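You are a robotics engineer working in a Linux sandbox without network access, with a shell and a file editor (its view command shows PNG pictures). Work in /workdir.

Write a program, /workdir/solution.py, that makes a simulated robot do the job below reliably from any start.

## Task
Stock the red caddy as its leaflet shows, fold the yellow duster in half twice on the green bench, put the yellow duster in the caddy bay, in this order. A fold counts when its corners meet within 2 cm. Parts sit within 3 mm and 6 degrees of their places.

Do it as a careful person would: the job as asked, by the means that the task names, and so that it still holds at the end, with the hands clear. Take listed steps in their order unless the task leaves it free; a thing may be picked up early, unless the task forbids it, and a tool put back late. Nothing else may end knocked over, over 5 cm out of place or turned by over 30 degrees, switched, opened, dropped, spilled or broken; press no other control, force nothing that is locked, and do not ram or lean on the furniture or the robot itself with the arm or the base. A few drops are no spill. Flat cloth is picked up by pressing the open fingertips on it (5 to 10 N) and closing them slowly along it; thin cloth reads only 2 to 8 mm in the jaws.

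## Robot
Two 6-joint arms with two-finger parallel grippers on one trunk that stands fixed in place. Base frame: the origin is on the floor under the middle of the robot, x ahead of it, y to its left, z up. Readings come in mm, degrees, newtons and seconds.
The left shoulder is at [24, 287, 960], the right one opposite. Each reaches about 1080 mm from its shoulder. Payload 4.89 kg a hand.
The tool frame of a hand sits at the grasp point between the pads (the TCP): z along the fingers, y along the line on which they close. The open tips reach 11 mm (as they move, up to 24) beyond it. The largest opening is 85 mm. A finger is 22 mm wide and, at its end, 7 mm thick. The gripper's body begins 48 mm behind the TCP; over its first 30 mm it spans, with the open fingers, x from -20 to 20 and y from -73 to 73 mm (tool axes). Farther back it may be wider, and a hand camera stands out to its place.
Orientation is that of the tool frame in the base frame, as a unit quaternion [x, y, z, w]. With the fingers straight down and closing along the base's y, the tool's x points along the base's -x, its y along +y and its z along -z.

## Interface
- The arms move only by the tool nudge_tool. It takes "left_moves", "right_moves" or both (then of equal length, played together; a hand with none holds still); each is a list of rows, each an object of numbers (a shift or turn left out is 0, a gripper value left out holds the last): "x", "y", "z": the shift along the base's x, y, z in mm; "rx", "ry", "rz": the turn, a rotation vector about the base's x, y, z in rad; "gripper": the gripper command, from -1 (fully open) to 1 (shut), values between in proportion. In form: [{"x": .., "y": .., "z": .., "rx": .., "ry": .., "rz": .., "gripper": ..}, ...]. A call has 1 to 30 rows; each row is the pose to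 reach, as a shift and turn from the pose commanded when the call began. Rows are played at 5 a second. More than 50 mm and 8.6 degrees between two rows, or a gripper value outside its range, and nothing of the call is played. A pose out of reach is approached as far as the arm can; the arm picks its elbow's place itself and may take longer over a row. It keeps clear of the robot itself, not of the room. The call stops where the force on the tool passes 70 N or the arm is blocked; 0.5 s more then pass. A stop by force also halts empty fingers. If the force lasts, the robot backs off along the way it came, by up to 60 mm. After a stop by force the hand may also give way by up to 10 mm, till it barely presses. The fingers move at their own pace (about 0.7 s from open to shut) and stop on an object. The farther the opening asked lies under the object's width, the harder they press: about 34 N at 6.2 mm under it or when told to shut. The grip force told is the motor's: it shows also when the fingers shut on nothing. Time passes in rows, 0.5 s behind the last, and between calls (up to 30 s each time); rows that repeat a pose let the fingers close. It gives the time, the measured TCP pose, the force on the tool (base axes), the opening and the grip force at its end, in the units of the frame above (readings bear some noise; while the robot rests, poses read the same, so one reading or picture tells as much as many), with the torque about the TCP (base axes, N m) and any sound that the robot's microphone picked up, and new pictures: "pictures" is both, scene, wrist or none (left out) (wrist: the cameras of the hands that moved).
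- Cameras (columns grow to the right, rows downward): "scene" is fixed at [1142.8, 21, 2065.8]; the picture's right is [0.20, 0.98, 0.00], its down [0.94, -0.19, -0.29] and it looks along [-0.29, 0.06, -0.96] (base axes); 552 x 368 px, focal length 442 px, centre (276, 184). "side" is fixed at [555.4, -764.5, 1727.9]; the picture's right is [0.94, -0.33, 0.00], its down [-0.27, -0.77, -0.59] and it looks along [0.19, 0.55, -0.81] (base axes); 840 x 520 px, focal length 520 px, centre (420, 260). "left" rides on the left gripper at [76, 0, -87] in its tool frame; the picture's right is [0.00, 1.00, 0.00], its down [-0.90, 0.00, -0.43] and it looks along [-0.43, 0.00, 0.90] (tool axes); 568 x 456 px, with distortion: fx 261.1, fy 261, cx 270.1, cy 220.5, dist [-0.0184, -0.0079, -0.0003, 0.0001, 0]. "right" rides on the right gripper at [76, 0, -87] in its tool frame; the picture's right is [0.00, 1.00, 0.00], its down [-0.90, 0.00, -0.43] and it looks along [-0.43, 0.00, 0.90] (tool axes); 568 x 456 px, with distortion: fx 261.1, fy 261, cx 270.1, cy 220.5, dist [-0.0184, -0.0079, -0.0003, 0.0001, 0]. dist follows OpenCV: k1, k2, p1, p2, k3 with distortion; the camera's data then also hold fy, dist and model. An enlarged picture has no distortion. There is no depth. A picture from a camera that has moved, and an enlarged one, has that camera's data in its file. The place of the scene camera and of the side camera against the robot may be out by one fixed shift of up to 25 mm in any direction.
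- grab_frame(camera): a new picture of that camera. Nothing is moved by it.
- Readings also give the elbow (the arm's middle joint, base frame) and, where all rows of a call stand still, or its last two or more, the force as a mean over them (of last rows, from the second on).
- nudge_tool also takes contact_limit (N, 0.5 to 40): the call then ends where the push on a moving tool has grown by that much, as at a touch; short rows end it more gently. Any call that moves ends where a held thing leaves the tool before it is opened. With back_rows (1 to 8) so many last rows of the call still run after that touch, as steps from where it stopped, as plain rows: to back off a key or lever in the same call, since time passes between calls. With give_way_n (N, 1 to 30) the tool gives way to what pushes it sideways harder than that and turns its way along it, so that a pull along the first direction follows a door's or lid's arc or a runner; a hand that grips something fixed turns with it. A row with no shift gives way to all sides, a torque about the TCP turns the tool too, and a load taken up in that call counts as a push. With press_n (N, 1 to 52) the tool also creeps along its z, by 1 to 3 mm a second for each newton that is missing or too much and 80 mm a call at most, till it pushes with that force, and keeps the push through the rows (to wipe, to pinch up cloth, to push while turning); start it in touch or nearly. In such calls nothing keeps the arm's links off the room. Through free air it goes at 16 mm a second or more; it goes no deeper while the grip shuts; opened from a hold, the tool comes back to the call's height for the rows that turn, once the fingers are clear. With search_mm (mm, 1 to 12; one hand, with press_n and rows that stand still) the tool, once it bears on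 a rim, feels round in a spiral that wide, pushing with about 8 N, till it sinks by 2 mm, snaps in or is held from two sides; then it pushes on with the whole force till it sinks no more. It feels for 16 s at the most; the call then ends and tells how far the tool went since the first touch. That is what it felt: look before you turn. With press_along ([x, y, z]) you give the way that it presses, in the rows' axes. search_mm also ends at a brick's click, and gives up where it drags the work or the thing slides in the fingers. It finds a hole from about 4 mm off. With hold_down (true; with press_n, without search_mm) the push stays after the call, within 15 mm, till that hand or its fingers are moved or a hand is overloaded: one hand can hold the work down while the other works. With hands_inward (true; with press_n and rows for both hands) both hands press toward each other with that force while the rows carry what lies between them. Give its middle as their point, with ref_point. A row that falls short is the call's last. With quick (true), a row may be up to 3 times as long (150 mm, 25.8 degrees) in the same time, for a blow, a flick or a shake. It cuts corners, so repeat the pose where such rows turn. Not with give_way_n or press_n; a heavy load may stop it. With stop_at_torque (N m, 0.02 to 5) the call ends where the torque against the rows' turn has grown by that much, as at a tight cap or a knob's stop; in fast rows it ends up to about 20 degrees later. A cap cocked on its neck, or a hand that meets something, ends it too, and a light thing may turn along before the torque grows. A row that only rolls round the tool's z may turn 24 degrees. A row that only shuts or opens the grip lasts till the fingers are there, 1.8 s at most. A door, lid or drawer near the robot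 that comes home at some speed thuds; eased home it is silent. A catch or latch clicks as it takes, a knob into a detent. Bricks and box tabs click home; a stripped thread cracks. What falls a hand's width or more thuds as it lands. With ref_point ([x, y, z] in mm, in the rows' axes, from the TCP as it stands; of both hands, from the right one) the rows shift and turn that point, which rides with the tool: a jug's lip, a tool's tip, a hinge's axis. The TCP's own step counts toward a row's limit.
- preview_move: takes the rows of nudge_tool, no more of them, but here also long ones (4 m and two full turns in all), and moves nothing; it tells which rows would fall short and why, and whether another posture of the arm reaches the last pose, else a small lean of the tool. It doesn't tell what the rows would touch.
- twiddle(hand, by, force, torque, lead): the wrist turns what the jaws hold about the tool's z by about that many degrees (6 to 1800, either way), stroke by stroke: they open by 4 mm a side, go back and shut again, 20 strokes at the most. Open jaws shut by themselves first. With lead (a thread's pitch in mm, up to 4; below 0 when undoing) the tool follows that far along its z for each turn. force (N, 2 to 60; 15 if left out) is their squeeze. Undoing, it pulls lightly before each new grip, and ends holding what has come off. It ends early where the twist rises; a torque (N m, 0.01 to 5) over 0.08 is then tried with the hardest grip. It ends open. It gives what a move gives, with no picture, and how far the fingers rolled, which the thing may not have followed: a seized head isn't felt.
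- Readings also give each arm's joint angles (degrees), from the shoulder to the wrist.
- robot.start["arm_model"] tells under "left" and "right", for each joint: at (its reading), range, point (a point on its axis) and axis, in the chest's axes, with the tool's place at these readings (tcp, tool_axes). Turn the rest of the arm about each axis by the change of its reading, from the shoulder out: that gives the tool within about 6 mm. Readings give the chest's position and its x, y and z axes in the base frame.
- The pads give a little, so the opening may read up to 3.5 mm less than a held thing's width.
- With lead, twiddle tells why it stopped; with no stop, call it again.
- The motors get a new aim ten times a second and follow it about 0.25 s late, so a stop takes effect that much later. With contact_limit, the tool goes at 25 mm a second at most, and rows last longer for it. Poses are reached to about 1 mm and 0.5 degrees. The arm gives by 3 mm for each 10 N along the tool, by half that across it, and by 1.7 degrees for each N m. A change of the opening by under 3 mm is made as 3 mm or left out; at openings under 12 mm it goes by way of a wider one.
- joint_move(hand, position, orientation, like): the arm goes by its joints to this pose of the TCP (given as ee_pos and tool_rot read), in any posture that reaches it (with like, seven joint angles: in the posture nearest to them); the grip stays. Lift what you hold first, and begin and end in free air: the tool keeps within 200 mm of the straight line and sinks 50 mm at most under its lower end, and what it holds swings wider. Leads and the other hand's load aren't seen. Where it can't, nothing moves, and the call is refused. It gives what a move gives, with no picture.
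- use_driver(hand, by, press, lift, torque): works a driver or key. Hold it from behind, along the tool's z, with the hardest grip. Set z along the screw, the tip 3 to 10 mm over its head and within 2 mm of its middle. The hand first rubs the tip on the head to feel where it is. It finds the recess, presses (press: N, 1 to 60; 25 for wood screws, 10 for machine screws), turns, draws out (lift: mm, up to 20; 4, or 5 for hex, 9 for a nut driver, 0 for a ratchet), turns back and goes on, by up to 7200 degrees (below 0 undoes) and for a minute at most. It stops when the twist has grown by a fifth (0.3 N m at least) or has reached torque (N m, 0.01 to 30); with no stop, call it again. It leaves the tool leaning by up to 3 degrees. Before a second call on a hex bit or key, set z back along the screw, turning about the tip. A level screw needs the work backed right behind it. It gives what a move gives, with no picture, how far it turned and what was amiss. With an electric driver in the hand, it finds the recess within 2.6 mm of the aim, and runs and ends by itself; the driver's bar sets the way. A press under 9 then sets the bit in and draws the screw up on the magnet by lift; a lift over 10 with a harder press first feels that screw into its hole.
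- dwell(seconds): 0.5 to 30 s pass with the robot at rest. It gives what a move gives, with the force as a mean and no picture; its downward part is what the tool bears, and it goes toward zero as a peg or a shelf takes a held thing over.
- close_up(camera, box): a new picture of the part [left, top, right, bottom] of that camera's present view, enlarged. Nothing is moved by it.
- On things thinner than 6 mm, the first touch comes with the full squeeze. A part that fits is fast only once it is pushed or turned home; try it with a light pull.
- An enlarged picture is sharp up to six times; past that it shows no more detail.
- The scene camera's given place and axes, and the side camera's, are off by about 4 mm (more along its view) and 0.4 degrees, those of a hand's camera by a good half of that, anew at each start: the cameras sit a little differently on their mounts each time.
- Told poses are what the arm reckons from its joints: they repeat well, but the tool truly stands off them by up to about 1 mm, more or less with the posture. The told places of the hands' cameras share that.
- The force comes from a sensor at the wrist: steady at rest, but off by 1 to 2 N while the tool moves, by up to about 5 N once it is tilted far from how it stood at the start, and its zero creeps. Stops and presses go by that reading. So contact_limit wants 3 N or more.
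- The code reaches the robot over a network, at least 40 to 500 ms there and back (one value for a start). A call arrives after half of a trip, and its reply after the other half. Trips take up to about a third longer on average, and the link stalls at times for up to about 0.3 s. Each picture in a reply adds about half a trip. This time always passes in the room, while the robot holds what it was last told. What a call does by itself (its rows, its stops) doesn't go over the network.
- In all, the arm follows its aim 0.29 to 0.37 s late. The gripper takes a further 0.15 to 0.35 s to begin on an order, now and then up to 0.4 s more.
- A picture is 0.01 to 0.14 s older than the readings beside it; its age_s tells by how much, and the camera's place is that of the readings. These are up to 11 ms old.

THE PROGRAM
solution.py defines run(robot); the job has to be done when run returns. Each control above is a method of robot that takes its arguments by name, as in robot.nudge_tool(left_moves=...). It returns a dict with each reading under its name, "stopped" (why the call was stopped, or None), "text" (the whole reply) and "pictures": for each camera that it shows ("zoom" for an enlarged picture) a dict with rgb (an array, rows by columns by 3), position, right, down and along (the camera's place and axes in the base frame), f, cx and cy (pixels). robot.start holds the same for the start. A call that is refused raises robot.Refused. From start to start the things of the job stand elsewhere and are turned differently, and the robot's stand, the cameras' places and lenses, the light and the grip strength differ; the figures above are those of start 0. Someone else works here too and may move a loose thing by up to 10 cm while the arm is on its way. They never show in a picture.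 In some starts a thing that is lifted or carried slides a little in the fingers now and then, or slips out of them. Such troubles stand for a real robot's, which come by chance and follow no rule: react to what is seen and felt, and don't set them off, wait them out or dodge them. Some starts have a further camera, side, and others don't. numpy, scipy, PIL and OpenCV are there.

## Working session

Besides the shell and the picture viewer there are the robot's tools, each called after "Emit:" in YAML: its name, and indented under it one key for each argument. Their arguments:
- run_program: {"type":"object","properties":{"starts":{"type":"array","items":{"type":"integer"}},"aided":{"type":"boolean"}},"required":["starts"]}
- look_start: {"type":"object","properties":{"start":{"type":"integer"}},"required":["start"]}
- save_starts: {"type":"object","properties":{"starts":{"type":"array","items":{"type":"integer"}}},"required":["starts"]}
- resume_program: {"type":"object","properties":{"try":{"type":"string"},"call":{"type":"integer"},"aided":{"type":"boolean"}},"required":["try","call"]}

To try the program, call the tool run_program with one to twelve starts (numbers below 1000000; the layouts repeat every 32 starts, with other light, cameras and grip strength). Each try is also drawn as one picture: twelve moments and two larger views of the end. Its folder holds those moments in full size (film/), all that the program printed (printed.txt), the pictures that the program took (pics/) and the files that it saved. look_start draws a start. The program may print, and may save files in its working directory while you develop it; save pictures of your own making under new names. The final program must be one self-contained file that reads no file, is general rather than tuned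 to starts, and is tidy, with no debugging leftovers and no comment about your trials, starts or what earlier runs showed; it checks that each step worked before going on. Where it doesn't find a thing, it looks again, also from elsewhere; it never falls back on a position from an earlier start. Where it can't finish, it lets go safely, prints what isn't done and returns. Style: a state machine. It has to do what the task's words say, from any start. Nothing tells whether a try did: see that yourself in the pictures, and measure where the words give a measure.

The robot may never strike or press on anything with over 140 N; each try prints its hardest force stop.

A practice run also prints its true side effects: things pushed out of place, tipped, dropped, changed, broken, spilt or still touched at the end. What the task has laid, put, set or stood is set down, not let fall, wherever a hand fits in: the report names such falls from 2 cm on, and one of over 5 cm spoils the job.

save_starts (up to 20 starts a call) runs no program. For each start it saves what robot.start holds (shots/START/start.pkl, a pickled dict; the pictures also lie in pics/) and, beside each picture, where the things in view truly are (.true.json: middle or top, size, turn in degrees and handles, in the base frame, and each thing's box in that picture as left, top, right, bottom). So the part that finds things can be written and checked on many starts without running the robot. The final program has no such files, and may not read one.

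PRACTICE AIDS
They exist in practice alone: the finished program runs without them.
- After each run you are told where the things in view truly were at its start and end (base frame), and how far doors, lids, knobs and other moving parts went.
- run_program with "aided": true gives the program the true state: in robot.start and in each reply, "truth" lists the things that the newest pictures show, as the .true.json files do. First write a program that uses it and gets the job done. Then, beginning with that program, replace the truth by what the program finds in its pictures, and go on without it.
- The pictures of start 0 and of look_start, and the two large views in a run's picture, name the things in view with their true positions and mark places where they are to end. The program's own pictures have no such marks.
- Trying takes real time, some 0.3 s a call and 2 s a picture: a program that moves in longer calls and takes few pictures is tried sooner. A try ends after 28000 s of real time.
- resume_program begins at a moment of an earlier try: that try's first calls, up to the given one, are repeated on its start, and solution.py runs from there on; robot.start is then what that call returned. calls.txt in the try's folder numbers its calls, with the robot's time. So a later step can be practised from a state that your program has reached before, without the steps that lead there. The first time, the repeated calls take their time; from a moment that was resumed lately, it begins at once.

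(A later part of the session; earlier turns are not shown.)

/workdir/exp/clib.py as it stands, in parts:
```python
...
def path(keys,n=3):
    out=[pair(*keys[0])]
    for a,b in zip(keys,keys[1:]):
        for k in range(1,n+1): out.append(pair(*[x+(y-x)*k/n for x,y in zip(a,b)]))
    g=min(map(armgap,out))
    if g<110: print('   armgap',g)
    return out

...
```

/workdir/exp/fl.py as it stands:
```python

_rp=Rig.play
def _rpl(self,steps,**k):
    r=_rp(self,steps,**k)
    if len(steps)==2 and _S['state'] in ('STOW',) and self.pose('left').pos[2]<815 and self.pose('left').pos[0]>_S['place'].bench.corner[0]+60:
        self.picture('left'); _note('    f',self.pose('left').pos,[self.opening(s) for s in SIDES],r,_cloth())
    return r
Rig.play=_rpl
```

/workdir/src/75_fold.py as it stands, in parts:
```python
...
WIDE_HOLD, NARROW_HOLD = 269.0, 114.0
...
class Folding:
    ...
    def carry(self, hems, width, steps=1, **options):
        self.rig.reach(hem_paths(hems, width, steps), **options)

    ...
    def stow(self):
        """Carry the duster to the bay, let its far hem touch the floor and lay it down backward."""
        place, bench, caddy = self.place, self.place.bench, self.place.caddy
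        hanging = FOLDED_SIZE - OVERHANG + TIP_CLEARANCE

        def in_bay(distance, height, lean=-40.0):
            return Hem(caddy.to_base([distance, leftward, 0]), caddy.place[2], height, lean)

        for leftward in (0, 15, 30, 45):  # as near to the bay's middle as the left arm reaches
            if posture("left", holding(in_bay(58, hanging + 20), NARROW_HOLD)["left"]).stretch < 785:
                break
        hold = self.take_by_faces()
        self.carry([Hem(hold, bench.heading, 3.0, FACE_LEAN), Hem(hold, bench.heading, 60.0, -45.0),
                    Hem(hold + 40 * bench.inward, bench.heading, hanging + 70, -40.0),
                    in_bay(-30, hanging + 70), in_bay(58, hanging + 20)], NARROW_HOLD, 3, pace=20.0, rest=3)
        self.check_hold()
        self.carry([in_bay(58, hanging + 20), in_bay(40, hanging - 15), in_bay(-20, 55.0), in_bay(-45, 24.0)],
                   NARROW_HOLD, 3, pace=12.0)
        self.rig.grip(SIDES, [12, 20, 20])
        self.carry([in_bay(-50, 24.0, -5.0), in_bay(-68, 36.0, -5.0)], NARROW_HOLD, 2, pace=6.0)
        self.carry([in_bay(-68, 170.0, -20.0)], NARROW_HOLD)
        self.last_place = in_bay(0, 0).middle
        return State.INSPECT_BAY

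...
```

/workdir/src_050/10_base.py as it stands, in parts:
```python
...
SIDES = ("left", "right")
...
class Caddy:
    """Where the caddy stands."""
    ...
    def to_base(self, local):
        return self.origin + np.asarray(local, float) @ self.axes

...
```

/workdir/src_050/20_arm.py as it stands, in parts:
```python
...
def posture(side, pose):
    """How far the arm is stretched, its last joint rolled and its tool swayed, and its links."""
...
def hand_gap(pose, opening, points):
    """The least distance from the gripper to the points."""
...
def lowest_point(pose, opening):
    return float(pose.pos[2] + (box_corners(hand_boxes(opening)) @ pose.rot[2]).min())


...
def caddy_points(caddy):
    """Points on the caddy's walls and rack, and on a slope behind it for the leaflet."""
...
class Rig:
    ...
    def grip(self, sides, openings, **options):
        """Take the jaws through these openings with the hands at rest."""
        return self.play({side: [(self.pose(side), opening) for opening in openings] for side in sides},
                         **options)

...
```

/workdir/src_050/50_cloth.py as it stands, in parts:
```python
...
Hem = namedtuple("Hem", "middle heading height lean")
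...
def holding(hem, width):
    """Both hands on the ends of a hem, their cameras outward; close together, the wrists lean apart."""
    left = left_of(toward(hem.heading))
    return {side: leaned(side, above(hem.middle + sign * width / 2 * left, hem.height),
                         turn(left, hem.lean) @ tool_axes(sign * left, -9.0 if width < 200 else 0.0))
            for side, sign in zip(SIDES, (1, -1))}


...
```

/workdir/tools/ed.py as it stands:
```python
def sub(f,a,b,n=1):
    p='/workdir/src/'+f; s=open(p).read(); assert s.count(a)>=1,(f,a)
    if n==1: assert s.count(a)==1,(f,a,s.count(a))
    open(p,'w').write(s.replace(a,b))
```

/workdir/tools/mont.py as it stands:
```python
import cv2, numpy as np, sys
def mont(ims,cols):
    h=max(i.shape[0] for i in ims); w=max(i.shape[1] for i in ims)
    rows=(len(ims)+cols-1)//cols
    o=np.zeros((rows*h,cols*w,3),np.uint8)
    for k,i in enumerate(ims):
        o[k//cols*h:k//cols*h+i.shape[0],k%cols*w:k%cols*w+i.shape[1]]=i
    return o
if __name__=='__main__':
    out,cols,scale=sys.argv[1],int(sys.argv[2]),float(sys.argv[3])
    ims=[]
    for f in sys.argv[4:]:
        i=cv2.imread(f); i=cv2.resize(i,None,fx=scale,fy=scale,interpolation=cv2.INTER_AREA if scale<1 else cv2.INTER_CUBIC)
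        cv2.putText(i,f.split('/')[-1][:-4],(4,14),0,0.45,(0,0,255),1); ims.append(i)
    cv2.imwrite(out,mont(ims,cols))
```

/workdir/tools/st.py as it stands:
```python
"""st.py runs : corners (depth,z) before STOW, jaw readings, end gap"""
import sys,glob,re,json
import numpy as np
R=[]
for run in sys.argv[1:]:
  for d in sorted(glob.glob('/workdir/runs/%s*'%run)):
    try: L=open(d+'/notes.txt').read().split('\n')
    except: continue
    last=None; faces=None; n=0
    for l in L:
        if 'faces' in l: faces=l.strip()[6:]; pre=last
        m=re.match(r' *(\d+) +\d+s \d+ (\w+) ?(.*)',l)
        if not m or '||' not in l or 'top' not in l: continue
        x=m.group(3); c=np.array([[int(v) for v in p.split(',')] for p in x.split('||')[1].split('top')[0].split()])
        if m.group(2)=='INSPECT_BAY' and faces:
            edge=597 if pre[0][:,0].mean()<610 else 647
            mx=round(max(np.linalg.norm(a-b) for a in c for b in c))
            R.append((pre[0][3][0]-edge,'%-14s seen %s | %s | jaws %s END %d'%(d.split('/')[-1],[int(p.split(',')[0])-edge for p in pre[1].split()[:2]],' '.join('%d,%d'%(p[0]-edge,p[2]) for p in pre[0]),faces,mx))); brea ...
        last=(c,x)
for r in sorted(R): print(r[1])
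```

View /tmp/m.png

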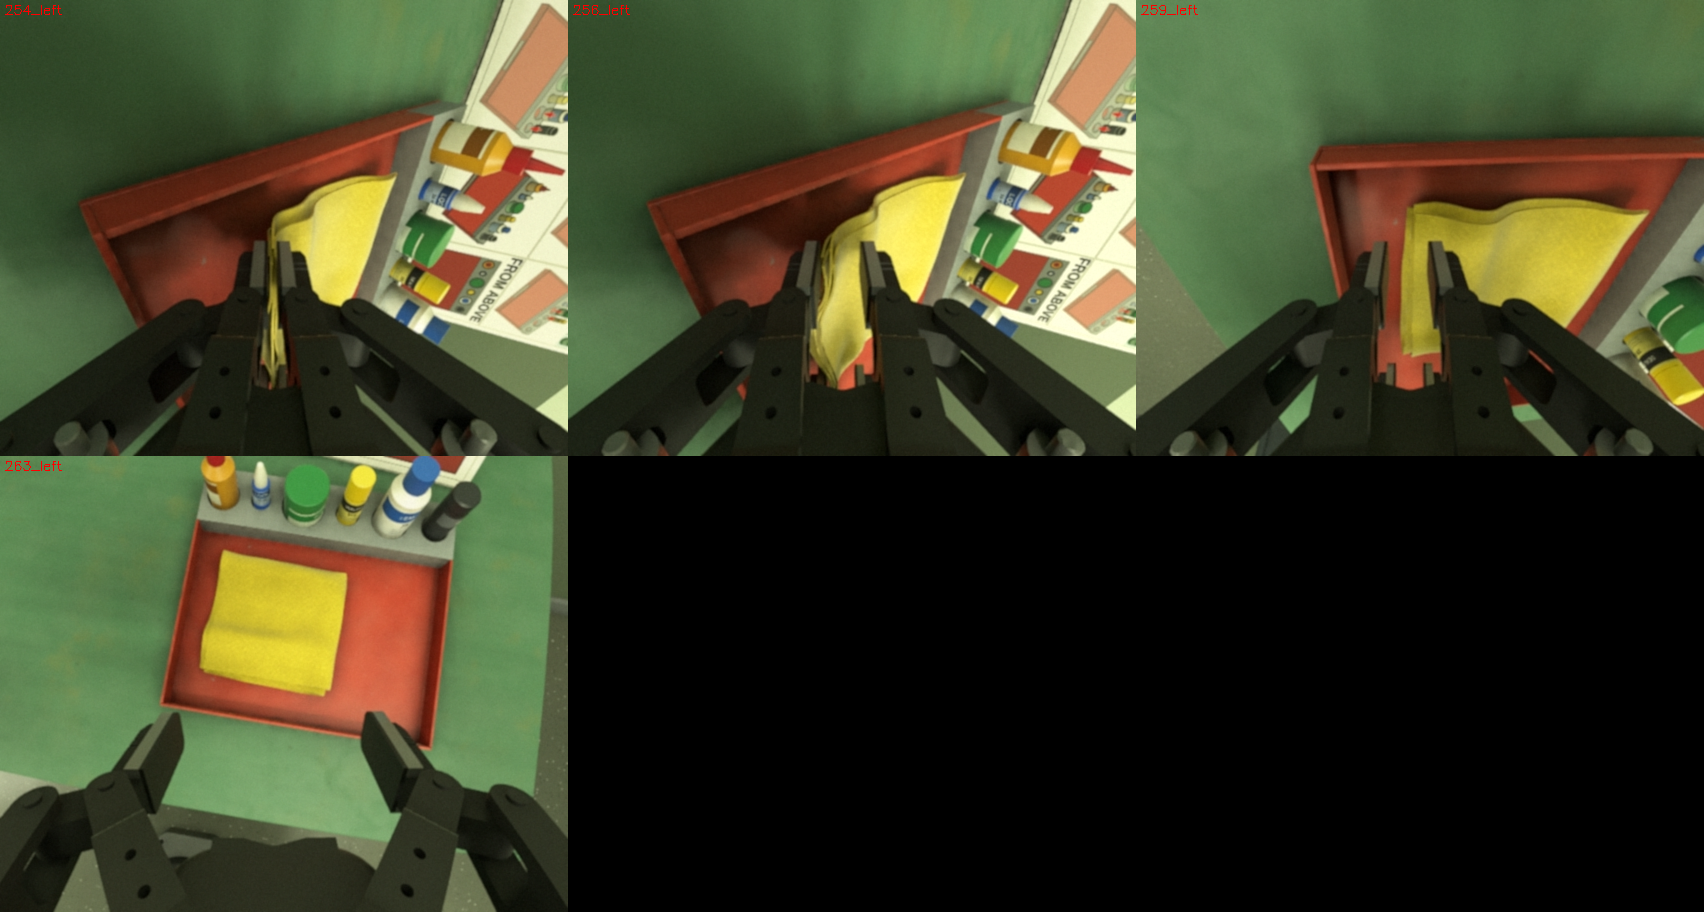

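```bash
cd /workdir && cp -r src src_055 && cat > /tmp/c.py <<'E'
import glob
exec(''.join(open(f).read() for f in sorted(glob.glob('/workdir/src/[1-8]*.py'))))
for cx,cy in ((824,-90),(874,-290),(874,-200),(824,-290)):
  c=Caddy(cx,cy,0); P=caddy_points(c)
  for lw in (0,15,30,45):
    ib=lambda d,h,l=-40.: Hem(c.to_base([d,lw,0]),0,h,l)
    if posture('left',holding(ib(58,153),NARROW_HOLD)['left']).stretch<785: break
  print(cx,cy,lw)
  for d,h,l,o in ((-45,24,-40,20),(-55,24,-40,20),(-57,24,-32,20),(-60,24,-30,20),(-62,24,-5,20),(-80,36,-5,20),(-80,60,-8,20)):
    H=holding(ib(d,h,l),NARROW_HOLD)
    print('  ',d,h,l,[round(hand_gap(H[s],o,P),1) for s in SIDES],[round(lowest_point(H[s],o)-740,1) for s in SIDES],[H[s].rot[:,2].round(2).tolist() for s in SIDES])
E
python3 /tmp/c.py
```

```text
824 -90 0
   -45 24 -40 [4.0, 4.0] [11.9, 11.9] [[0.63, -0.16, -0.76], [0.63, 0.16, -0.76]]
   -55 24 -40 [3.4, 3.4] [11.9, 11.9] [[0.63, -0.16, -0.76], [0.63, 0.16, -0.76]]
   -57 24 -32 [10.8, 10.8] [13.7, 13.7] [[0.52, -0.16, -0.84], [0.52, 0.16, -0.84]]
   -60 24 -30 [13.6, 13.6] [14.2, 14.2] [[0.49, -0.16, -0.86], [0.49, 0.16, -0.86]]
   -62 24 -5 [22.5, 22.5] [21.0, 21.0] [[0.09, -0.16, -0.98], [0.09, 0.16, -0.98]]
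   -80 36 -5 [13.2, 13.2] [33.0, 33.0] [[0.09, -0.16, -0.98], [0.09, 0.16, -0.98]]
   -80 60 -8 [32.8, 32.8] [56.2, 56.2] [[0.14, -0.16, -0.98], [0.14, 0.16, -0.98]]
874 -290 45
   -45 24 -40 [4.0, 4.0] [11.9, 11.9] [[0.63, -0.16, -0.76], [0.63, 0.16, -0.76]]
   -55 24 -40 [2.9, 2.9] [11.9, 11.9] [[0.63, -0.16, -0.76], [0.63, 0.16, -0.76]]
   -57 24 -32 [10.4, 10.5] [13.7, 13.7] [[0.52, -0.16, -0.84], [0.52, 0.16, -0.84]]
   -60 24 -30 [13.3, 13.3] [14.2, 14.2] [[0.49, -0.16, -0.86], [0.49, 0.16, -0.86]]
   -62 24 -5 [22.1, 22.5] [19.7, 21.0] [[0.14, -0.2, -0.97], [0.09, 0.16, -0.98]]
   -80 36 -5 [12.8, 13.1] [32.3, 33.0] [[0.11, -0.18, -0.98], [0.09, 0.16, -0.98]]
   -80 60 -8 [32.8, 32.8] [56.2, 56.2] [[0.14, -0.16, -0.98], [0.14, 0.16, -0.98]]
874 -200 15
   -45 24 -40 [4.0, 4.0] [11.9, 11.9] [[0.63, -0.16, -0.76], [0.63, 0.16, -0.76]]
   -55 24 -40 [2.9, 2.9] [11.9, 11.9] [[0.63, -0.16, -0.76], [0.63, 0.16, -0.76]]
   -57 24 -32 [10.4, 10.5] [13.7, 13.7] [[0.52, -0.16, -0.84], [0.52, 0.16, -0.84]]
   -60 24 -30 [13.3, 13.3] [14.2, 14.2] [[0.49, -0.16, -0.86], [0.49, 0.16, -0.86]]
   -62 24 -5 [22.5, 22.5] [21.0, 21.0] [[0.09, -0.16, -0.98], [0.09, 0.16, -0.98]]
   -80 36 -5 [13.2, 13.2] [33.0, 33.0] [[0.09, -0.16, -0.98], [0.09, 0.16, -0.98]]
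   -80 60 -8 [32.8, 32.8] [56.2, 56.2] [[0.14, -0.16, -0.98], [0.14, 0.16, -0.98]]
824 -290 45
   -45 24 -40 [4.0, 4.0] [11.9, 11.9] [[0.63, -0.16, -0.76], [0.63, 0.16, -0.76]]
   -55 24 -40 [2.9, 2.9] [11.9, 11.9] [[0.63, -0.16, -0.76], [0.63, 0.16, -0.76]]
   -57 24 -32 [10.4, 10.5] [13.7, 13.7] [[0.52, -0.16, -0.84], [0.52, 0.16, -0.84]]
   -60 24 -30 [13.3, 13.3] [14.2, 14.2] [[0.49, -0.16, -0.86], [0.49, 0.16, -0.86]]
   -62 24 -5 [22.5, 22.5] [21.0, 21.0] [[0.09, -0.16, -0.98], [0.09, 0.16, -0.98]]
   -80 36 -5 [13.2, 13.1] [33.0, 33.0] [[0.09, -0.16, -0.98], [0.09, 0.16, -0.98]]
   -80 60 -8 [32.8, 32.8] [56.2, 56.2] [[0.14, -0.16, -0.98], [0.14, 0.16, -0.98]]
```

```bash
cd /workdir && cat tools/ed.py && python3 - <<'E'
import sys; sys.path.insert(0,'tools')
from ed import sub
sub('75_fold.py','''        self.carry([in_bay(58, hanging + 20), in_bay(40, hanging - 15), in_bay(-20, 55.0), in_bay(-45, 24.0)],
                   NARROW_HOLD, 3, pace=12.0)
        self.rig.grip(SIDES, [12, 20, 20])
        self.carry([in_bay(-50, 24.0, -5.0), in_bay(-68, 36.0, -5.0)], NARROW_HOLD, 2, pace=6.0)
        self.carry([in_bay(-68, 170.0, -20.0)], NARROW_HOLD)
''','''        self.carry([in_bay(58, hanging + 20), in_bay(40, hanging - 15), in_bay(-28, 55.0),
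                    in_bay(-60, 24.0, -30.0)], NARROW_HOLD, 3, pace=12.0)
        self.rig.grip(SIDES, [12, 20, 20])
        self.carry([in_bay(-62, 24.0, -5.0), in_bay(-78, 36.0, -5.0)], NARROW_HOLD, 2, pace=6.0)
        self.carry([in_bay(-78, 170.0, -20.0)], NARROW_HOLD)
''')
E
./mk exp/resume.py exp/fl.py exp/dbg.py
```

```text
def sub(f,a,b,n=1):
    p='/workdir/src/'+f; s=open(p).read(); assert s.count(a)>=1,(f,a)
    if n==1: assert s.count(a)==1,(f,a,s.count(a))
    open(p,'w').write(s.replace(a,b))
```

Emit:
resume_program:
  try: "055_start98"
  call: 206
  aided: true

```text
start 98: the program ran to its end; ended at 577 s after 18 calls; force stops 0; side effects: none; picture: runs/057_start98/film.png
truly, at the start (base frame, mm): oil dropper middle [720.0, -308.0, 791.0], turned -61.0 degrees; thread locker middle [712.0, -116.0, 775.0], turned -91.0 degrees; grease pot middle [700.0, -196.0, 767.0], turned 133.0 degrees; sealant stick middle [733.0, -505.0, 777.0], turned 154.0 degrees; leak tester middle [870.0, -1.0, 787.0], turned -119.0 degrees; graphite puffer middle [718.0, -51.0, 778.0], turned 112.0 degrees; yellow duster middle [850.0, 214.0, 742.0], its own corners [[687.0, 328.0, 741.0], [719.0, 71.0, 741.0], [1013.0, 84.0, 741.0], [978.0, 378.0, 741.0]], 94% lying open; green bench top [996.0, 60.0, 740.0], turned -90.0 degrees; caddy bay top [873.0, -240.0, 744.0], turned -90.0 degrees; red caddy middle [906.0, -240.0, 753.0], turned -90.0 degrees
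truly, at the end (base frame, mm): oil dropper middle [1014.0, -116.0, 795.0], turned 147.0 degrees; thread locker middle [1014.0, -161.0, 779.0], turned -76.0 degrees; grease pot middle [1013.0, -210.0, 771.0], turned -7.0 degrees; sealant stick middle [1014.0, -262.0, 781.0], turned -81.0 degrees; leak tester middle [1014.0, -312.0, 791.0], turned -46.0 degrees; graphite puffer middle [1015.0, -365.0, 782.0], turned -15.0 degrees; yellow duster middle [862.0, -197.0, 748.0], its own corners [[790.0, -126.0, 747.0], [794.0, -122.0, 750.0], [796.0, -126.0, 752.0], [791.0, -128.0, 745.0]], 27% lying open; green bench top [996.0, 60.0, 740.0], turned -90.0 degrees; caddy bay top [872.0, -240.0, 744.0], turned -90.0 degrees
The job is done.
```

Emit:
resume_program:
  try: "055_start97"
  call: 258
  aided: true

```text
start 97: the program ran to its end; ended at 716 s after 18 calls; force stops 0; side effects: none; picture: runs/058_start97/film.png
truly, at the start (base frame, mm): oil dropper middle [651.0, -362.0, 791.0], turned 179.0 degrees; thread locker middle [700.0, -504.0, 775.0], turned -95.0 degrees; grease pot middle [637.0, -297.0, 767.0], turned 36.0 degrees; sealant stick middle [646.0, -193.0, 777.0], turned -109.0 degrees; leak tester middle [667.0, -126.0, 787.0], turned -121.0 degrees; graphite puffer middle [781.0, -60.0, 778.0], turned 75.0 degrees; yellow duster middle [806.0, 171.0, 742.0], its own corners [[628.0, 260.0, 741.0], [697.0, 10.0, 741.0], [986.0, 66.0, 741.0], [909.0, 351.0, 741.0]], 94% lying open; green bench top [946.0, 10.0, 740.0], turned -90.0 degrees; caddy bay top [823.0, -290.0, 744.0], turned -90.0 degrees; red caddy middle [856.0, -290.0, 753.0], turned -90.0 degrees
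truly, at the end (base frame, mm): oil dropper middle [963.0, -168.0, 795.0], turned 66.0 degrees; thread locker middle [963.0, -212.0, 779.0], turned 177.0 degrees; grease pot middle [963.0, -261.0, 771.0], turned -92.0 degrees; sealant stick middle [963.0, -314.0, 781.0], turned -53.0 degrees; leak tester middle [962.0, -363.0, 791.0], turned 100.0 degrees; graphite puffer middle [963.0, -415.0, 782.0], turned 17.0 degrees; yellow duster middle [808.0, -246.0, 748.0], its own corners [[733.0, -182.0, 747.0], [740.0, -173.0, 748.0], [738.0, -177.0, 751.0], [733.0, -180.0, 745.0]], 27% lying open; green bench top [946.0, 10.0, 740.0], turned -90.0 degrees; caddy bay top [822.0, -291.0, 744.0], turned -90.0 degrees
The job is done.
```

Emit:
resume_program:
  try: "055_start105"
  call: 172
  aided: true

```text
start 105: the program ran to its end; ended at 475 s after 18 calls; force stops 0; side effects: none; picture: runs/059_start105/film.png
truly, at the start (base frame, mm): oil dropper middle [663.0, -163.0, 791.0], turned -117.0 degrees; thread locker middle [701.0, 5.0, 775.0], turned -47.0 degrees; grease pot middle [683.0, -392.0, 767.0], turned 40.0 degrees; sealant stick middle [630.0, -218.0, 777.0], turned 84.0 degrees; leak tester middle [667.0, -97.0, 787.0], turned -88.0 degrees; graphite puffer middle [864.0, 41.0, 778.0], turned -63.0 degrees; yellow duster middle [856.0, 213.0, 742.0], its own corners [[704.0, 341.0, 741.0], [713.0, 82.0, 741.0], [1007.0, 69.0, 741.0], [998.0, 365.0, 741.0]], 93% lying open; green bench top [946.0, 110.0, 740.0], turned -90.0 degrees; caddy bay top [823.0, -190.0, 744.0], turned -90.0 degrees
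truly, at the end (base frame, mm): oil dropper middle [965.0, -66.0, 795.0], turned -125.0 degrees; thread locker middle [964.0, -111.0, 779.0], turned -144.0 degrees; grease pot middle [965.0, -161.0, 771.0], turned -80.0 degrees; sealant stick middle [965.0, -213.0, 781.0], turned -17.0 degrees; leak tester middle [964.0, -263.0, 791.0], turned 136.0 degrees; graphite puffer middle [965.0, -315.0, 782.0], turned -30.0 degrees; yellow duster middle [813.0, -192.0, 747.0], its own corners [[735.0, -126.0, 746.0], [743.0, -120.0, 749.0], [741.0, -130.0, 753.0], [739.0, -125.0, 745.0]], 28% lying open; green bench top [946.0, 110.0, 740.0], turned -90.0 degrees; caddy bay top [823.0, -190.0, 744.0], turned -90.0 degrees
The job is done.
```

```bash
cd /workdir && cat runs/05[789]_start*/notes.txt; python3 tools/mont.py /tmp/m.png 4 0.8 $(ls runs/05[789]_start*/pics/*_left.png)
```

```text
resumed (525.5, '055_start98') STOW 525.5
    faces [4.4, 5.7]
    f [ 801.4 -134.7  784.2] [3.9, 5.2] None 805,-128,37 808,-122,33 808,-126,35 806,-128,32 top 38 | 5 4 | 8 4 4 6
    f [ 801.3 -134.7  784.1] [20.0, 20.3] None 800,-130,34 804,-125,33 805,-129,34 802,-130,29 top 36 | 5 4 | 6 6 5 7
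    f [ 792.3 -134.2  800.1] [20.0, 20.3] None 790,-126,7 794,-122,10 796,-126,12 791,-128,5 top 23 | 3 5 | 6 9 8 8
 563  86s 4 STOW 
 571   5s 5 INSPECT_BAY 636,212 631,65 782,61 783,212 hd -0.9 149 x 149 fill 1.06 || 790,-126,7 794,-122,10 796,-126,12 791,-128,5 top 23 | 3 5 | 6 9 8 8
resumed (664.2, '055_start97') STOW 664.2
    faces [4.4, 5.1]
    f [ 751.1 -184.1  785.5] [4.1, 4.4] None 752,-183,42 756,-173,38 755,-177,42 752,-181,41 top 43 | 2 6 | 11 5 7 9
    f [ 750.9 -184.   785. ] [20.1, 19.7] None 747,-187,40 753,-177,38 752,-181,42 748,-185,38 top 42 | 3 6 | 12 7 8 9
    f [ 742.5 -184.4  799.7] [20.1, 19.7] None 733,-182,7 740,-173,8 738,-177,11 733,-180,5 top 23 | 3 5 | 11 8 8 10
 702 126s 4 STOW 
 710   5s 5 INSPECT_BAY 582,205 580,60 733,59 731,209 hd 0.1 151 x 147 fill 1.05 || 733,-182,7 740,-173,8 738,-177,11 733,-180,5 top 23 | 3 5 | 11 8 8 10
resumed (423.9, '055_start105') STOW 423.9
    faces [4.0, 4.4]
    f [ 751.7 -129.5  785. ] [4.0, 4.0] None 753,-127,42 757,-121,36 756,-130,39 755,-125,36 top 42 | 7 10 | 9 6 5 4
    f [ 751.9 -129.4  785. ] [20.0, 20.0] None 748,-133,39 753,-126,37 752,-135,39 751,-129,33 top 39 | 8 9 | 9 9 4 5
    f [ 744.  -129.6  798.9] [20.0, 20.0] None 735,-126,6 743,-120,9 741,-130,13 739,-125,5 top 20 | 4 11 | 10 10 10 8
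 461  79s 4 STOW 
 468   5s 5 INSPECT_BAY 585,207 582,60 734,62 731,209 hd 0.4 149 x 147 fill 1.06 || 735,-126,6 743,-120,9 741,-130,13 739,-125,5 top 20 | 4 11 | 10 10 10 8
```

View /tmp/m.png

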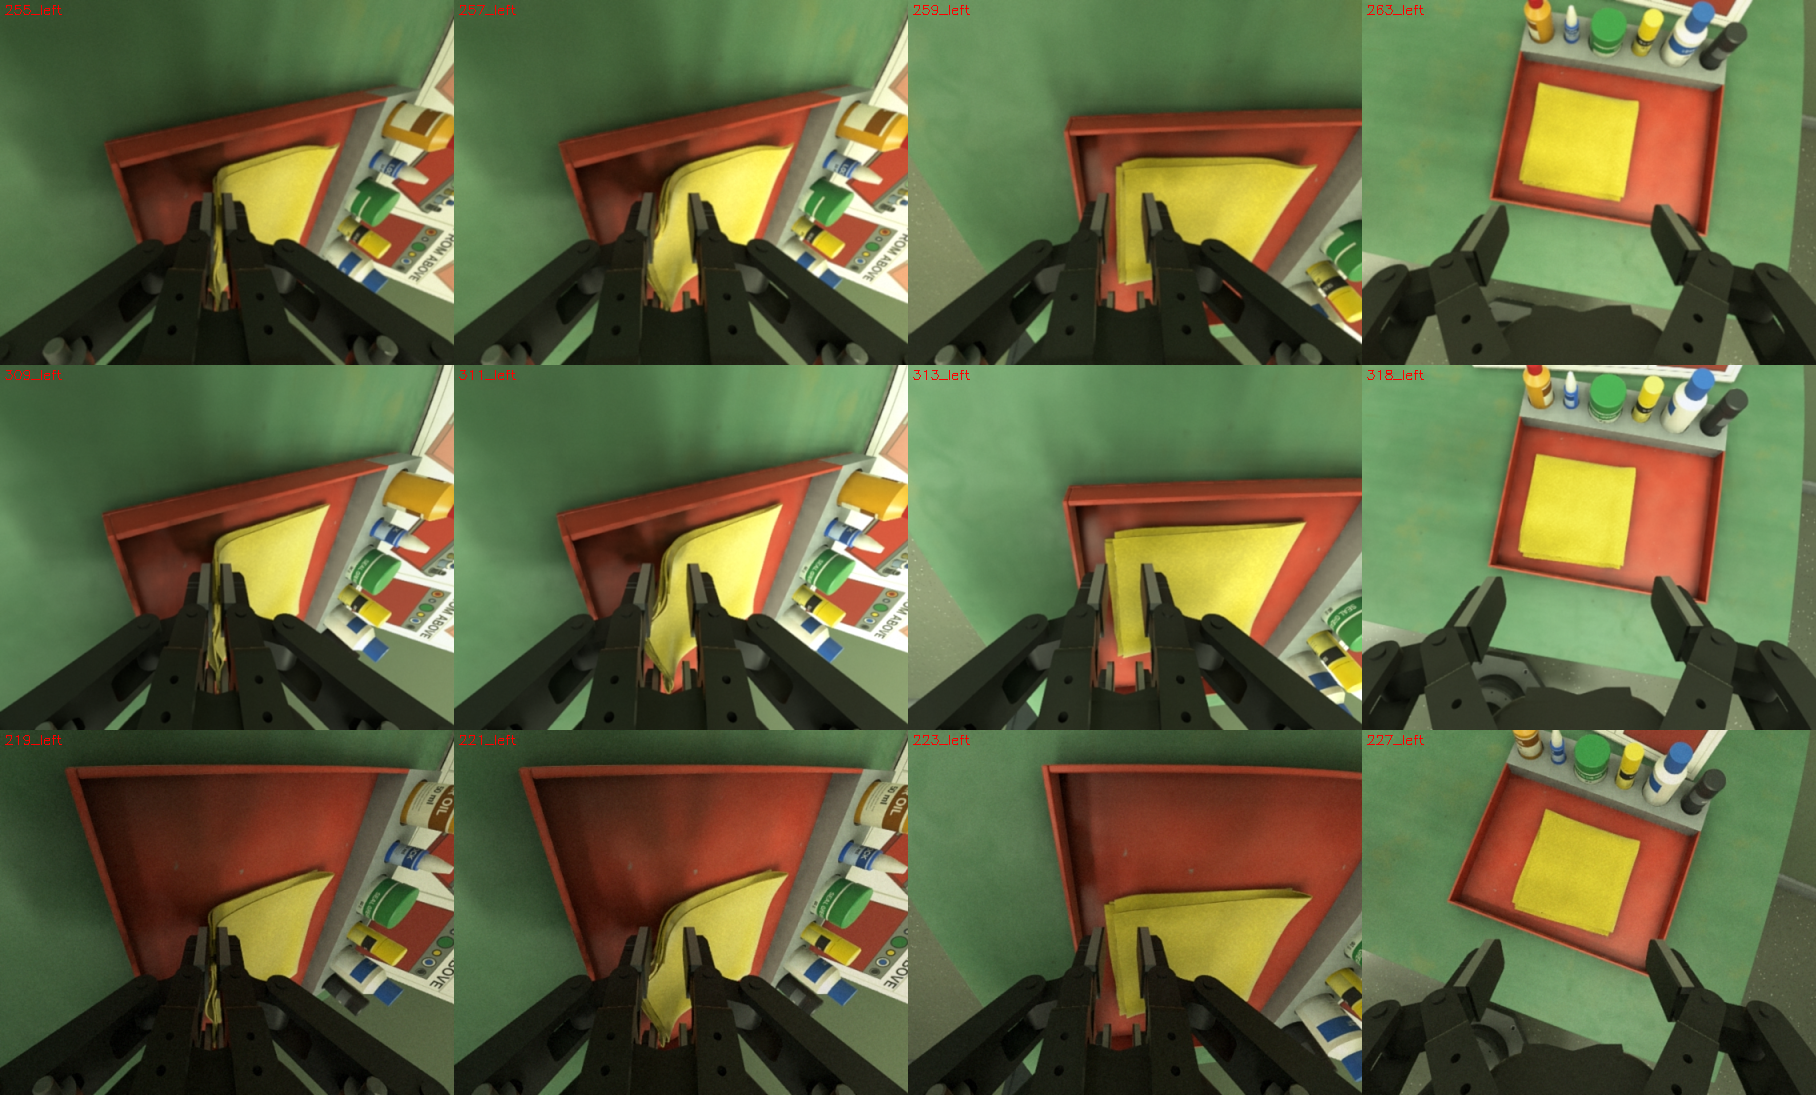

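```bash
cd /workdir && python3 - <<'E'
import sys; sys.path.insert(0,'tools')
from ed import sub
sub('75_fold.py','"""Carry the duster to the bay, let its far hem touch the floor and lay it down backward."""','"""Carry the duster to the bay, let its far hem touch the floor and draw it out flat backward."""')
E
./mk exp/dbg.py
```

```text
(no output)
```

Emit:
run_program:
  starts: [106,107,108,109,110,111,112,113,114,115]
  aided: true

```text
start 106: the program ran to its end; ended at 450 s after 184 calls; force stops 0; side effects: none; picture: runs/060_start106/film.png
truly, at the start (base frame, mm): oil dropper middle [650.0, -168.0, 791.0], turned -102.0 degrees; thread locker middle [719.0, 102.0, 775.0], turned 103.0 degrees; grease pot middle [650.0, -72.0, 767.0], turned -100.0 degrees; sealant stick middle [773.0, -341.0, 777.0], turned -165.0 degrees; leak tester middle [641.0, 123.0, 787.0], turned -80.0 degrees; graphite puffer middle [811.0, 146.0, 778.0], turned 82.0 degrees; yellow duster middle [804.0, 351.0, 742.0], its own corners [[620.0, 426.0, 741.0], [708.0, 182.0, 741.0], [992.0, 260.0, 741.0], [893.0, 539.0, 741.0]], 94% lying open; green bench top [946.0, 210.0, 740.0], turned -90.0 degrees; caddy bay top [823.0, -90.0, 744.0], turned -90.0 degrees
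truly, at the end (base frame, mm): oil dropper middle [965.0, 34.0, 795.0], turned 106.0 degrees; thread locker middle [964.0, -11.0, 779.0], turned 39.0 degrees; grease pot middle [964.0, -60.0, 771.0], turned 117.0 degrees; sealant stick middle [965.0, -112.0, 781.0], turned 106.0 degrees; leak tester middle [965.0, -162.0, 791.0], turned -72.0 degrees; graphite puffer middle [965.0, -215.0, 782.0], turned 107.0 degrees; yellow duster middle [810.0, -91.0, 748.0], its own corners [[735.0, -22.0, 747.0], [740.0, -18.0, 750.0], [741.0, -21.0, 753.0], [738.0, -22.0, 745.0]], 26% lying open; green bench top [946.0, 210.0, 740.0], turned -90.0 degrees; caddy bay top [823.0, -90.0, 744.0], turned -90.0 degrees
The job is done.

start 107: the program ran to its end; ended at 572 s after 211 calls; force stops 0; side effects: none; picture: runs/060_start107/film.png
truly, at the start (base frame, mm): oil dropper middle [605.0, -408.0, 791.0], turned -19.0 degrees; thread locker middle [670.0, -238.0, 775.0], turned 4.0 degrees; grease pot middle [655.0, -124.0, 767.0], turned -74.0 degrees; sealant stick middle [821.0, -413.0, 777.0], turned -82.0 degrees; leak tester middle [856.0, 55.0, 787.0], turned -13.0 degrees; graphite puffer middle [638.0, -3.0, 778.0], turned 104.0 degrees; yellow duster middle [805.0, 256.0, 742.0], its own corners [[627.0, 345.0, 741.0], [696.0, 95.0, 741.0], [985.0, 151.0, 741.0], [908.0, 437.0, 741.0]], 94% lying open; green bench top [946.0, 110.0, 740.0], turned -90.0 degrees; caddy bay top [823.0, -190.0, 744.0], turned -90.0 degrees; red caddy middle [856.0, -190.0, 753.0], turned -90.0 degrees
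truly, at the end (base frame, mm): oil dropper middle [966.0, -66.0, 795.0], turned -147.0 degrees; thread locker middle [966.0, -111.0, 779.0], turned -26.0 degrees; grease pot middle [964.0, -161.0, 771.0], turned 142.0 degrees; sealant stick middle [964.0, -213.0, 781.0], turned -154.0 degrees; leak tester middle [965.0, -263.0, 791.0], turned 3.0 degrees; graphite puffer middle [965.0, -315.0, 782.0], turned -26.0 degrees; yellow duster middle [812.0, -190.0, 747.0], its own corners [[737.0, -123.0, 747.0], [744.0, -116.0, 750.0], [743.0, -122.0, 753.0], [739.0, -123.0, 745.0]], 27% lying open; green bench top [946.0, 110.0, 740.0], turned -90.0 degrees; caddy bay top [823.0, -190.0, 744.0], turned -90.0 degrees
CARRY: stopped in row 23 (right hand): the held thing left the tool; the commanded pose is now the measured one
The job is done.

start 108: the program ran to its end; ended at 435 s after 189 calls; force stops 0; side effects: none; picture: runs/060_start108/film.png
truly, at the start (base frame, mm): oil dropper middle [723.0, -447.0, 791.0], turned 35.0 degrees; thread locker middle [789.0, -8.0, 775.0], turned -115.0 degrees; grease pot middle [667.0, -166.0, 767.0], turned 101.0 degrees; sealant stick middle [668.0, -265.0, 777.0], turned 166.0 degrees; leak tester middle [809.0, 54.0, 787.0], turned 88.0 degrees; graphite puffer middle [659.0, -91.0, 778.0], turned 161.0 degrees; yellow duster middle [810.0, 206.0, 742.0], its own corners [[652.0, 326.0, 741.0], [673.0, 69.0, 741.0], [966.0, 70.0, 741.0], [945.0, 365.0, 741.0]], 93% lying open; green bench top [946.0, 110.0, 740.0], turned -90.0 degrees; caddy bay top [824.0, -190.0, 744.0], turned -90.0 degrees
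truly, at the end (base frame, mm): oil dropper middle [965.0, -66.0, 795.0], turned -92.0 degrees; thread locker middle [965.0, -110.0, 779.0], turned -76.0 degrees; grease pot middle [965.0, -161.0, 771.0], turned -11.0 degrees; sealant stick middle [965.0, -213.0, 781.0], turned 70.0 degrees; leak tester middle [965.0, -263.0, 791.0], turned 103.0 degrees; graphite puffer middle [965.0, -315.0, 782.0], turned 42.0 degrees; yellow duster middle [813.0, -192.0, 748.0], its own corners [[745.0, -122.0, 747.0], [742.0, -117.0, 751.0], [741.0, -123.0, 753.0], [744.0, -122.0, 745.0]], 27% lying open; green bench top [946.0, 110.0, 740.0], turned -90.0 degrees; caddy bay top [824.0, -190.0, 744.0], turned -90.0 degrees
The job is done.

start 109: the program ran to its end; ended at 509 s after 216 calls; force stops 0; side effects: none; picture: runs/060_start109/film.png
truly, at the start (base frame, mm): oil dropper middle [657.0, -283.0, 791.0], turned -70.0 degrees; thread locker middle [637.0, 39.0, 775.0], turned 67.0 degrees; grease pot middle [649.0, -44.0, 767.0], turned -12.0 degrees; sealant stick middle [734.0, -420.0, 777.0], turned -27.0 degrees; leak tester middle [727.0, 25.0, 787.0], turned 44.0 degrees; graphite puffer middle [621.0, 144.0, 778.0], turned -22.0 degrees; yellow duster middle [802.0, 275.0, 742.0], its own corners [[630.0, 374.0, 741.0], [684.0, 121.0, 741.0], [975.0, 160.0, 741.0], [916.0, 449.0, 741.0]], 94% lying open; green bench top [946.0, 110.0, 740.0], turned -90.0 degrees; caddy bay top [823.0, -190.0, 744.0], turned -90.0 degrees; red caddy middle [856.0, -190.0, 753.0], turned -90.0 degrees
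truly, at the end (base frame, mm): oil dropper middle [965.0, -67.0, 795.0], turned 106.0 degrees; thread locker middle [964.0, -111.0, 779.0], turned -59.0 degrees; grease pot middle [964.0, -161.0, 771.0], turned -100.0 degrees; sealant stick middle [965.0, -213.0, 781.0], turned -112.0 degrees; leak tester middle [965.0, -263.0, 791.0], turned 57.0 degrees; graphite puffer middle [964.0, -316.0, 782.0], turned 2.0 degrees; yellow duster middle [812.0, -193.0, 748.0], its own corners [[740.0, -123.0, 747.0], [745.0, -121.0, 750.0], [744.0, -122.0, 752.0], [740.0, -124.0, 745.0]], 27% lying open; green bench top [946.0, 110.0, 740.0], turned -90.0 degrees; caddy bay top [823.0, -190.0, 744.0], turned -90.0 degrees
CARRY: stopped in row 24 (right hand): the held thing left the tool; the commanded pose is now the measured one
The job is done.

start 110: the program ran to its end; ended at 471 s after 191 calls; force stops 0; side effects: none; picture: runs/060_start110/film.png
truly, at the start (base frame, mm): oil dropper middle [674.0, -344.0, 791.0], turned 83.0 degrees; thread locker middle [741.0, -107.0, 775.0], turned 18.0 degrees; grease pot middle [651.0, -148.0, 767.0], turned -54.0 degrees; sealant stick middle [650.0, -474.0, 777.0], turned 10.0 degrees; leak tester middle [644.0, -62.0, 787.0], turned 3.0 degrees; graphite puffer middle [658.0, -238.0, 778.0], turned -10.0 degrees; yellow duster middle [802.0, 143.0, 742.0], its own corners [[636.0, 252.0, 741.0], [675.0, -4.0, 741.0], [968.0, 18.0, 741.0], [926.0, 310.0, 741.0]], 94% lying open; green bench top [946.0, 10.0, 740.0], turned -90.0 degrees; caddy bay top [823.0, -290.0, 744.0], turned -90.0 degrees
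truly, at the end (base frame, mm): oil dropper middle [965.0, -166.0, 795.0], turned -101.0 degrees; thread locker middle [965.0, -211.0, 779.0], turned -86.0 degrees; grease pot middle [965.0, -260.0, 771.0], turned -134.0 degrees; sealant stick middle [964.0, -312.0, 781.0], turned 146.0 degrees; leak tester middle [965.0, -362.0, 791.0], turned -141.0 degrees; graphite puffer middle [964.0, -415.0, 782.0], turned -122.0 degrees; yellow duster middle [812.0, -246.0, 748.0], its own corners [[741.0, -175.0, 747.0], [741.0, -175.0, 751.0], [741.0, -177.0, 753.0], [741.0, -177.0, 745.0]], 27% lying open; green bench top [946.0, 10.0, 740.0], turned -90.0 degrees; caddy bay top [823.0, -290.0, 744.0], turned -90.0 degrees
The job is done.

start 111: the program ran to its end; ended at 433 s after 185 calls; force stops 0; side effects: none; picture: runs/060_start111/film.png
truly, at the start (base frame, mm): oil dropper middle [788.0, -295.0, 791.0], turned -60.0 degrees; thread locker middle [680.0, -20.0, 775.0], turned 92.0 degrees; grease pot middle [658.0, -105.0, 767.0], turned -87.0 degrees; sealant stick middle [648.0, -222.0, 777.0], turned 81.0 degrees; leak tester middle [798.0, 153.0, 787.0], turned -89.0 degrees; graphite puffer middle [658.0, -291.0, 778.0], turned 92.0 degrees; yellow duster middle [818.0, 354.0, 742.0], its own corners [[657.0, 470.0, 741.0], [685.0, 213.0, 741.0], [979.0, 221.0, 741.0], [949.0, 516.0, 741.0]], 93% lying open; green bench top [946.0, 210.0, 740.0], turned -90.0 degrees; caddy bay top [823.0, -90.0, 744.0], turned -90.0 degrees
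truly, at the end (base frame, mm): oil dropper middle [965.0, 34.0, 795.0], turned 156.0 degrees; thread locker middle [966.0, -11.0, 779.0], turned -36.0 degrees; grease pot middle [964.0, -59.0, 771.0], turned 129.0 degrees; sealant stick middle [965.0, -113.0, 781.0], turned -23.0 degrees; leak tester middle [965.0, -163.0, 791.0], turned -82.0 degrees; graphite puffer middle [965.0, -215.0, 782.0], turned -11.0 degrees; yellow duster middle [814.0, -90.0, 747.0], its own corners [[742.0, -18.0, 747.0], [743.0, -17.0, 752.0], [742.0, -23.0, 753.0], [744.0, -19.0, 745.0]], 27% lying open; green bench top [946.0, 210.0, 740.0], turned -90.0 degrees; caddy bay top [823.0, -90.0, 744.0], turned -90.0 degrees
The job is done.

start 112: the program ran to its end; ended at 543 s after 224 calls; force stops 0; side effects: none; picture: runs/060_start112/film.png
truly, at the start (base frame, mm): oil dropper middle [690.0, -379.0, 791.0], turned 33.0 degrees; thread locker middle [646.0, -37.0, 775.0], turned 175.0 degrees; grease pot middle [661.0, -140.0, 767.0], turned -97.0 degrees; sealant stick middle [678.0, -274.0, 777.0], turned -100.0 degrees; leak tester middle [663.0, 86.0, 787.0], turned -172.0 degrees; graphite puffer middle [733.0, 65.0, 778.0], turned 60.0 degrees; yellow duster middle [798.0, 338.0, 742.0], its own corners [[617.0, 422.0, 741.0], [694.0, 174.0, 741.0], [981.0, 239.0, 741.0], [896.0, 522.0, 741.0]], 94% lying open; green bench top [946.0, 160.0, 740.0], turned -90.0 degrees; caddy bay top [824.0, -140.0, 744.0], turned -90.0 degrees
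truly, at the end (base frame, mm): oil dropper middle [965.0, -17.0, 795.0], turned -103.0 degrees; thread locker middle [965.0, -61.0, 779.0], turned 44.0 degrees; grease pot middle [965.0, -111.0, 771.0], turned 147.0 degrees; sealant stick middle [965.0, -163.0, 781.0], turned 163.0 degrees; leak tester middle [965.0, -213.0, 791.0], turned -155.0 degrees; graphite puffer middle [965.0, -265.0, 782.0], turned 92.0 degrees; yellow duster middle [813.0, -138.0, 748.0], its own corners [[737.0, -71.0, 747.0], [742.0, -69.0, 751.0], [739.0, -76.0, 754.0], [739.0, -72.0, 745.0]], 27% lying open; green bench top [946.0, 160.0, 740.0], turned -90.0 degrees; caddy bay top [824.0, -140.0, 744.0], turned -90.0 degrees
LOWER: the grease pot did not go down to its place
The job is done.

start 113: the program ran to its end; ended at 534 s after 210 calls; force stops 0; side effects: none; picture: runs/060_start113/film.png
truly, at the start (base frame, mm): oil dropper middle [659.0, -267.0, 791.0], turned -29.0 degrees; thread locker middle [608.0, -193.0, 775.0], turned -134.0 degrees; grease pot middle [644.0, -132.0, 767.0], turned -1.0 degrees; sealant stick middle [655.0, -336.0, 777.0], turned -49.0 degrees; leak tester middle [630.0, 60.0, 787.0], turned -11.0 degrees; graphite puffer middle [741.0, 56.0, 778.0], turned -137.0 degrees; yellow duster middle [770.0, 298.0, 742.0], its own corners [[616.0, 424.0, 741.0], [628.0, 166.0, 741.0], [922.0, 156.0, 741.0], [911.0, 451.0, 741.0]], 94% lying open; green bench top [946.0, 160.0, 740.0], turned -90.0 degrees; caddy bay top [823.0, -140.0, 744.0], turned -90.0 degrees
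truly, at the end (base frame, mm): oil dropper middle [965.0, -16.0, 795.0], turned 171.0 degrees; thread locker middle [965.0, -61.0, 779.0], turned 90.0 degrees; grease pot middle [965.0, -111.0, 771.0], turned -85.0 degrees; sealant stick middle [965.0, -163.0, 781.0], turned -137.0 degrees; leak tester middle [965.0, -213.0, 791.0], turned -162.0 degrees; graphite puffer middle [965.0, -266.0, 782.0], turned -113.0 degrees; yellow duster middle [812.0, -141.0, 747.0], its own corners [[742.0, -69.0, 746.0], [743.0, -69.0, 751.0], [740.0, -75.0, 753.0], [741.0, -70.0, 745.0]], 26% lying open; green bench top [946.0, 160.0, 740.0], turned -90.0 degrees; caddy bay top [823.0, -140.0, 744.0], turned -90.0 degrees
CARRY: stopped in row 25 (right hand): the held thing left the tool; the commanded pose is now the measured one
The job is done.

start 114: the program ran to its end; ended at 535 s after 196 calls; force stops 0; side effects: none; picture: runs/060_start114/film.png
truly, at the start (base frame, mm): oil dropper middle [715.0, -417.0, 791.0], turned 84.0 degrees; thread locker middle [648.0, -13.0, 775.0], turned 138.0 degrees; grease pot middle [652.0, -202.0, 767.0], turned -77.0 degrees; sealant stick middle [779.0, -423.0, 777.0], turned 77.0 degrees; leak tester middle [816.0, 29.0, 787.0], turned -138.0 degrees; graphite puffer middle [636.0, -76.0, 778.0], turned -99.0 degrees; yellow duster middle [812.0, 276.0, 742.0], its own corners [[653.0, 395.0, 741.0], [676.0, 137.0, 741.0], [971.0, 141.0, 741.0], [946.0, 436.0, 741.0]], 94% lying open; green bench top [946.0, 110.0, 740.0], turned -90.0 degrees; caddy bay top [823.0, -190.0, 744.0], turned -90.0 degrees; red caddy middle [856.0, -190.0, 753.0], turned -90.0 degrees
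truly, at the end (base frame, mm): oil dropper middle [966.0, -66.0, 795.0], turned -52.0 degrees; thread locker middle [965.0, -111.0, 779.0], turned 18.0 degrees; grease pot middle [965.0, -161.0, 771.0], turned 148.0 degrees; sealant stick middle [965.0, -213.0, 781.0], turned -11.0 degrees; leak tester middle [965.0, -264.0, 791.0], turned -122.0 degrees; graphite puffer middle [964.0, -315.0, 782.0], turned 141.0 degrees; yellow duster middle [813.0, -193.0, 748.0], its own corners [[742.0, -123.0, 747.0], [744.0, -119.0, 752.0], [742.0, -124.0, 753.0], [742.0, -123.0, 745.0]], 27% lying open; green bench top [946.0, 110.0, 740.0], turned -90.0 degrees; caddy bay top [823.0, -190.0, 744.0], turned -90.0 degrees
The job is done.

start 115: the program ran to its end; ended at 487 s after 189 calls; force stops 0; side effects: none; picture: runs/060_start115/film.png
truly, at the start (base frame, mm): oil dropper middle [697.0, -193.0, 791.0], turned -112.0 degrees; thread locker middle [747.0, 105.0, 775.0], turned 57.0 degrees; grease pot middle [734.0, -391.0, 767.0], turned 100.0 degrees; sealant stick middle [698.0, -127.0, 777.0], turned 109.0 degrees; leak tester middle [857.0, 99.0, 787.0], turned 91.0 degrees; graphite puffer middle [727.0, -79.0, 778.0], turned 12.0 degrees; yellow duster middle [884.0, 300.0, 742.0], its own corners [[702.0, 380.0, 741.0], [783.0, 134.0, 741.0], [1069.0, 204.0, 741.0], [978.0, 486.0, 741.0]], 94% lying open; green bench top [996.0, 160.0, 740.0], turned -90.0 degrees; caddy bay top [873.0, -140.0, 744.0], turned -90.0 degrees; red caddy middle [906.0, -140.0, 753.0], turned -90.0 degrees
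truly, at the end (base frame, mm): oil dropper middle [1014.0, -16.0, 795.0], turned 120.0 degrees; thread locker middle [1016.0, -60.0, 779.0], turned 65.0 degrees; grease pot middle [1014.0, -110.0, 771.0], turned -21.0 degrees; sealant stick middle [1014.0, -162.0, 781.0], turned 141.0 degrees; leak tester middle [1015.0, -211.0, 791.0], turned 107.0 degrees; graphite puffer middle [1014.0, -264.0, 782.0], turned -107.0 degrees; yellow duster middle [860.0, -142.0, 748.0], its own corners [[791.0, -73.0, 747.0], [791.0, -69.0, 750.0], [789.0, -70.0, 751.0], [791.0, -74.0, 745.0]], 26% lying open; green bench top [996.0, 160.0, 740.0], turned -90.0 degrees; caddy bay top [873.0, -140.0, 744.0], turned -90.0 degrees
The job is done.
```

```bash
cd /workdir; python3 tools/st.py 060; grep -H '!!' runs/060_*/notes.txt | cut -c1-170
```

```text
060_start107   seen [-12, -16] | -17,-8 -14,5 -15,9 -15,-8 | jaws [6.5, 4.7] END 10
060_start106   seen [-16, -18] | -16,-6 -16,5 -17,7 -14,-7 | jaws [4.4, 5.6] END 9
060_start109   seen [-13, -14] | -15,-6 -14,6 -15,8 -14,-8 | jaws [4.3, 6.2] END 8
060_start112   seen [-15, -12] | -17,-2 -15,6 -18,9 -14,-3 | jaws [4.8, 5.2] END 10
060_start110   seen [-14, -12] | -14,0 -15,8 -14,9 -13,-2 | jaws [4.4, 6.4] END 8
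060_start113   seen [-15, -16] | -15,-1 -14,7 -17,9 -13,-2 | jaws [4.3, 6.0] END 9
060_start115   seen [-17, -20] | -14,-3 -16,5 -18,7 -13,-4 | jaws [3.8, 4.9] END 7
060_start111   seen [-15, -14] | -15,1 -15,7 -16,9 -12,-1 | jaws [4.5, 5.8] END 9
060_start114   seen [-13, -13] | -15,0 -14,7 -16,8 -12,-1 | jaws [4.5, 5.6] END 8
060_start108   seen [-13, -14] | -11,2 -14,6 -15,8 -11,0 | jaws [5.1, 5.1] END 9
runs/060_start107/notes.txt:  !! Setback stopped in row 23 (right hand): the held thing left the tool; the commanded pose is now the measured one
runs/060_start109/notes.txt:  !! Setback stopped in row 24 (right hand): the held thing left the tool; the commanded pose is now the measured one
runs/060_start112/notes.txt:  !! Setback the grease pot did not go down to its place
runs/060_start113/notes.txt:  !! Setback stopped in row 25 (right hand): the held thing left the tool; the commanded pose is now the measured one
```

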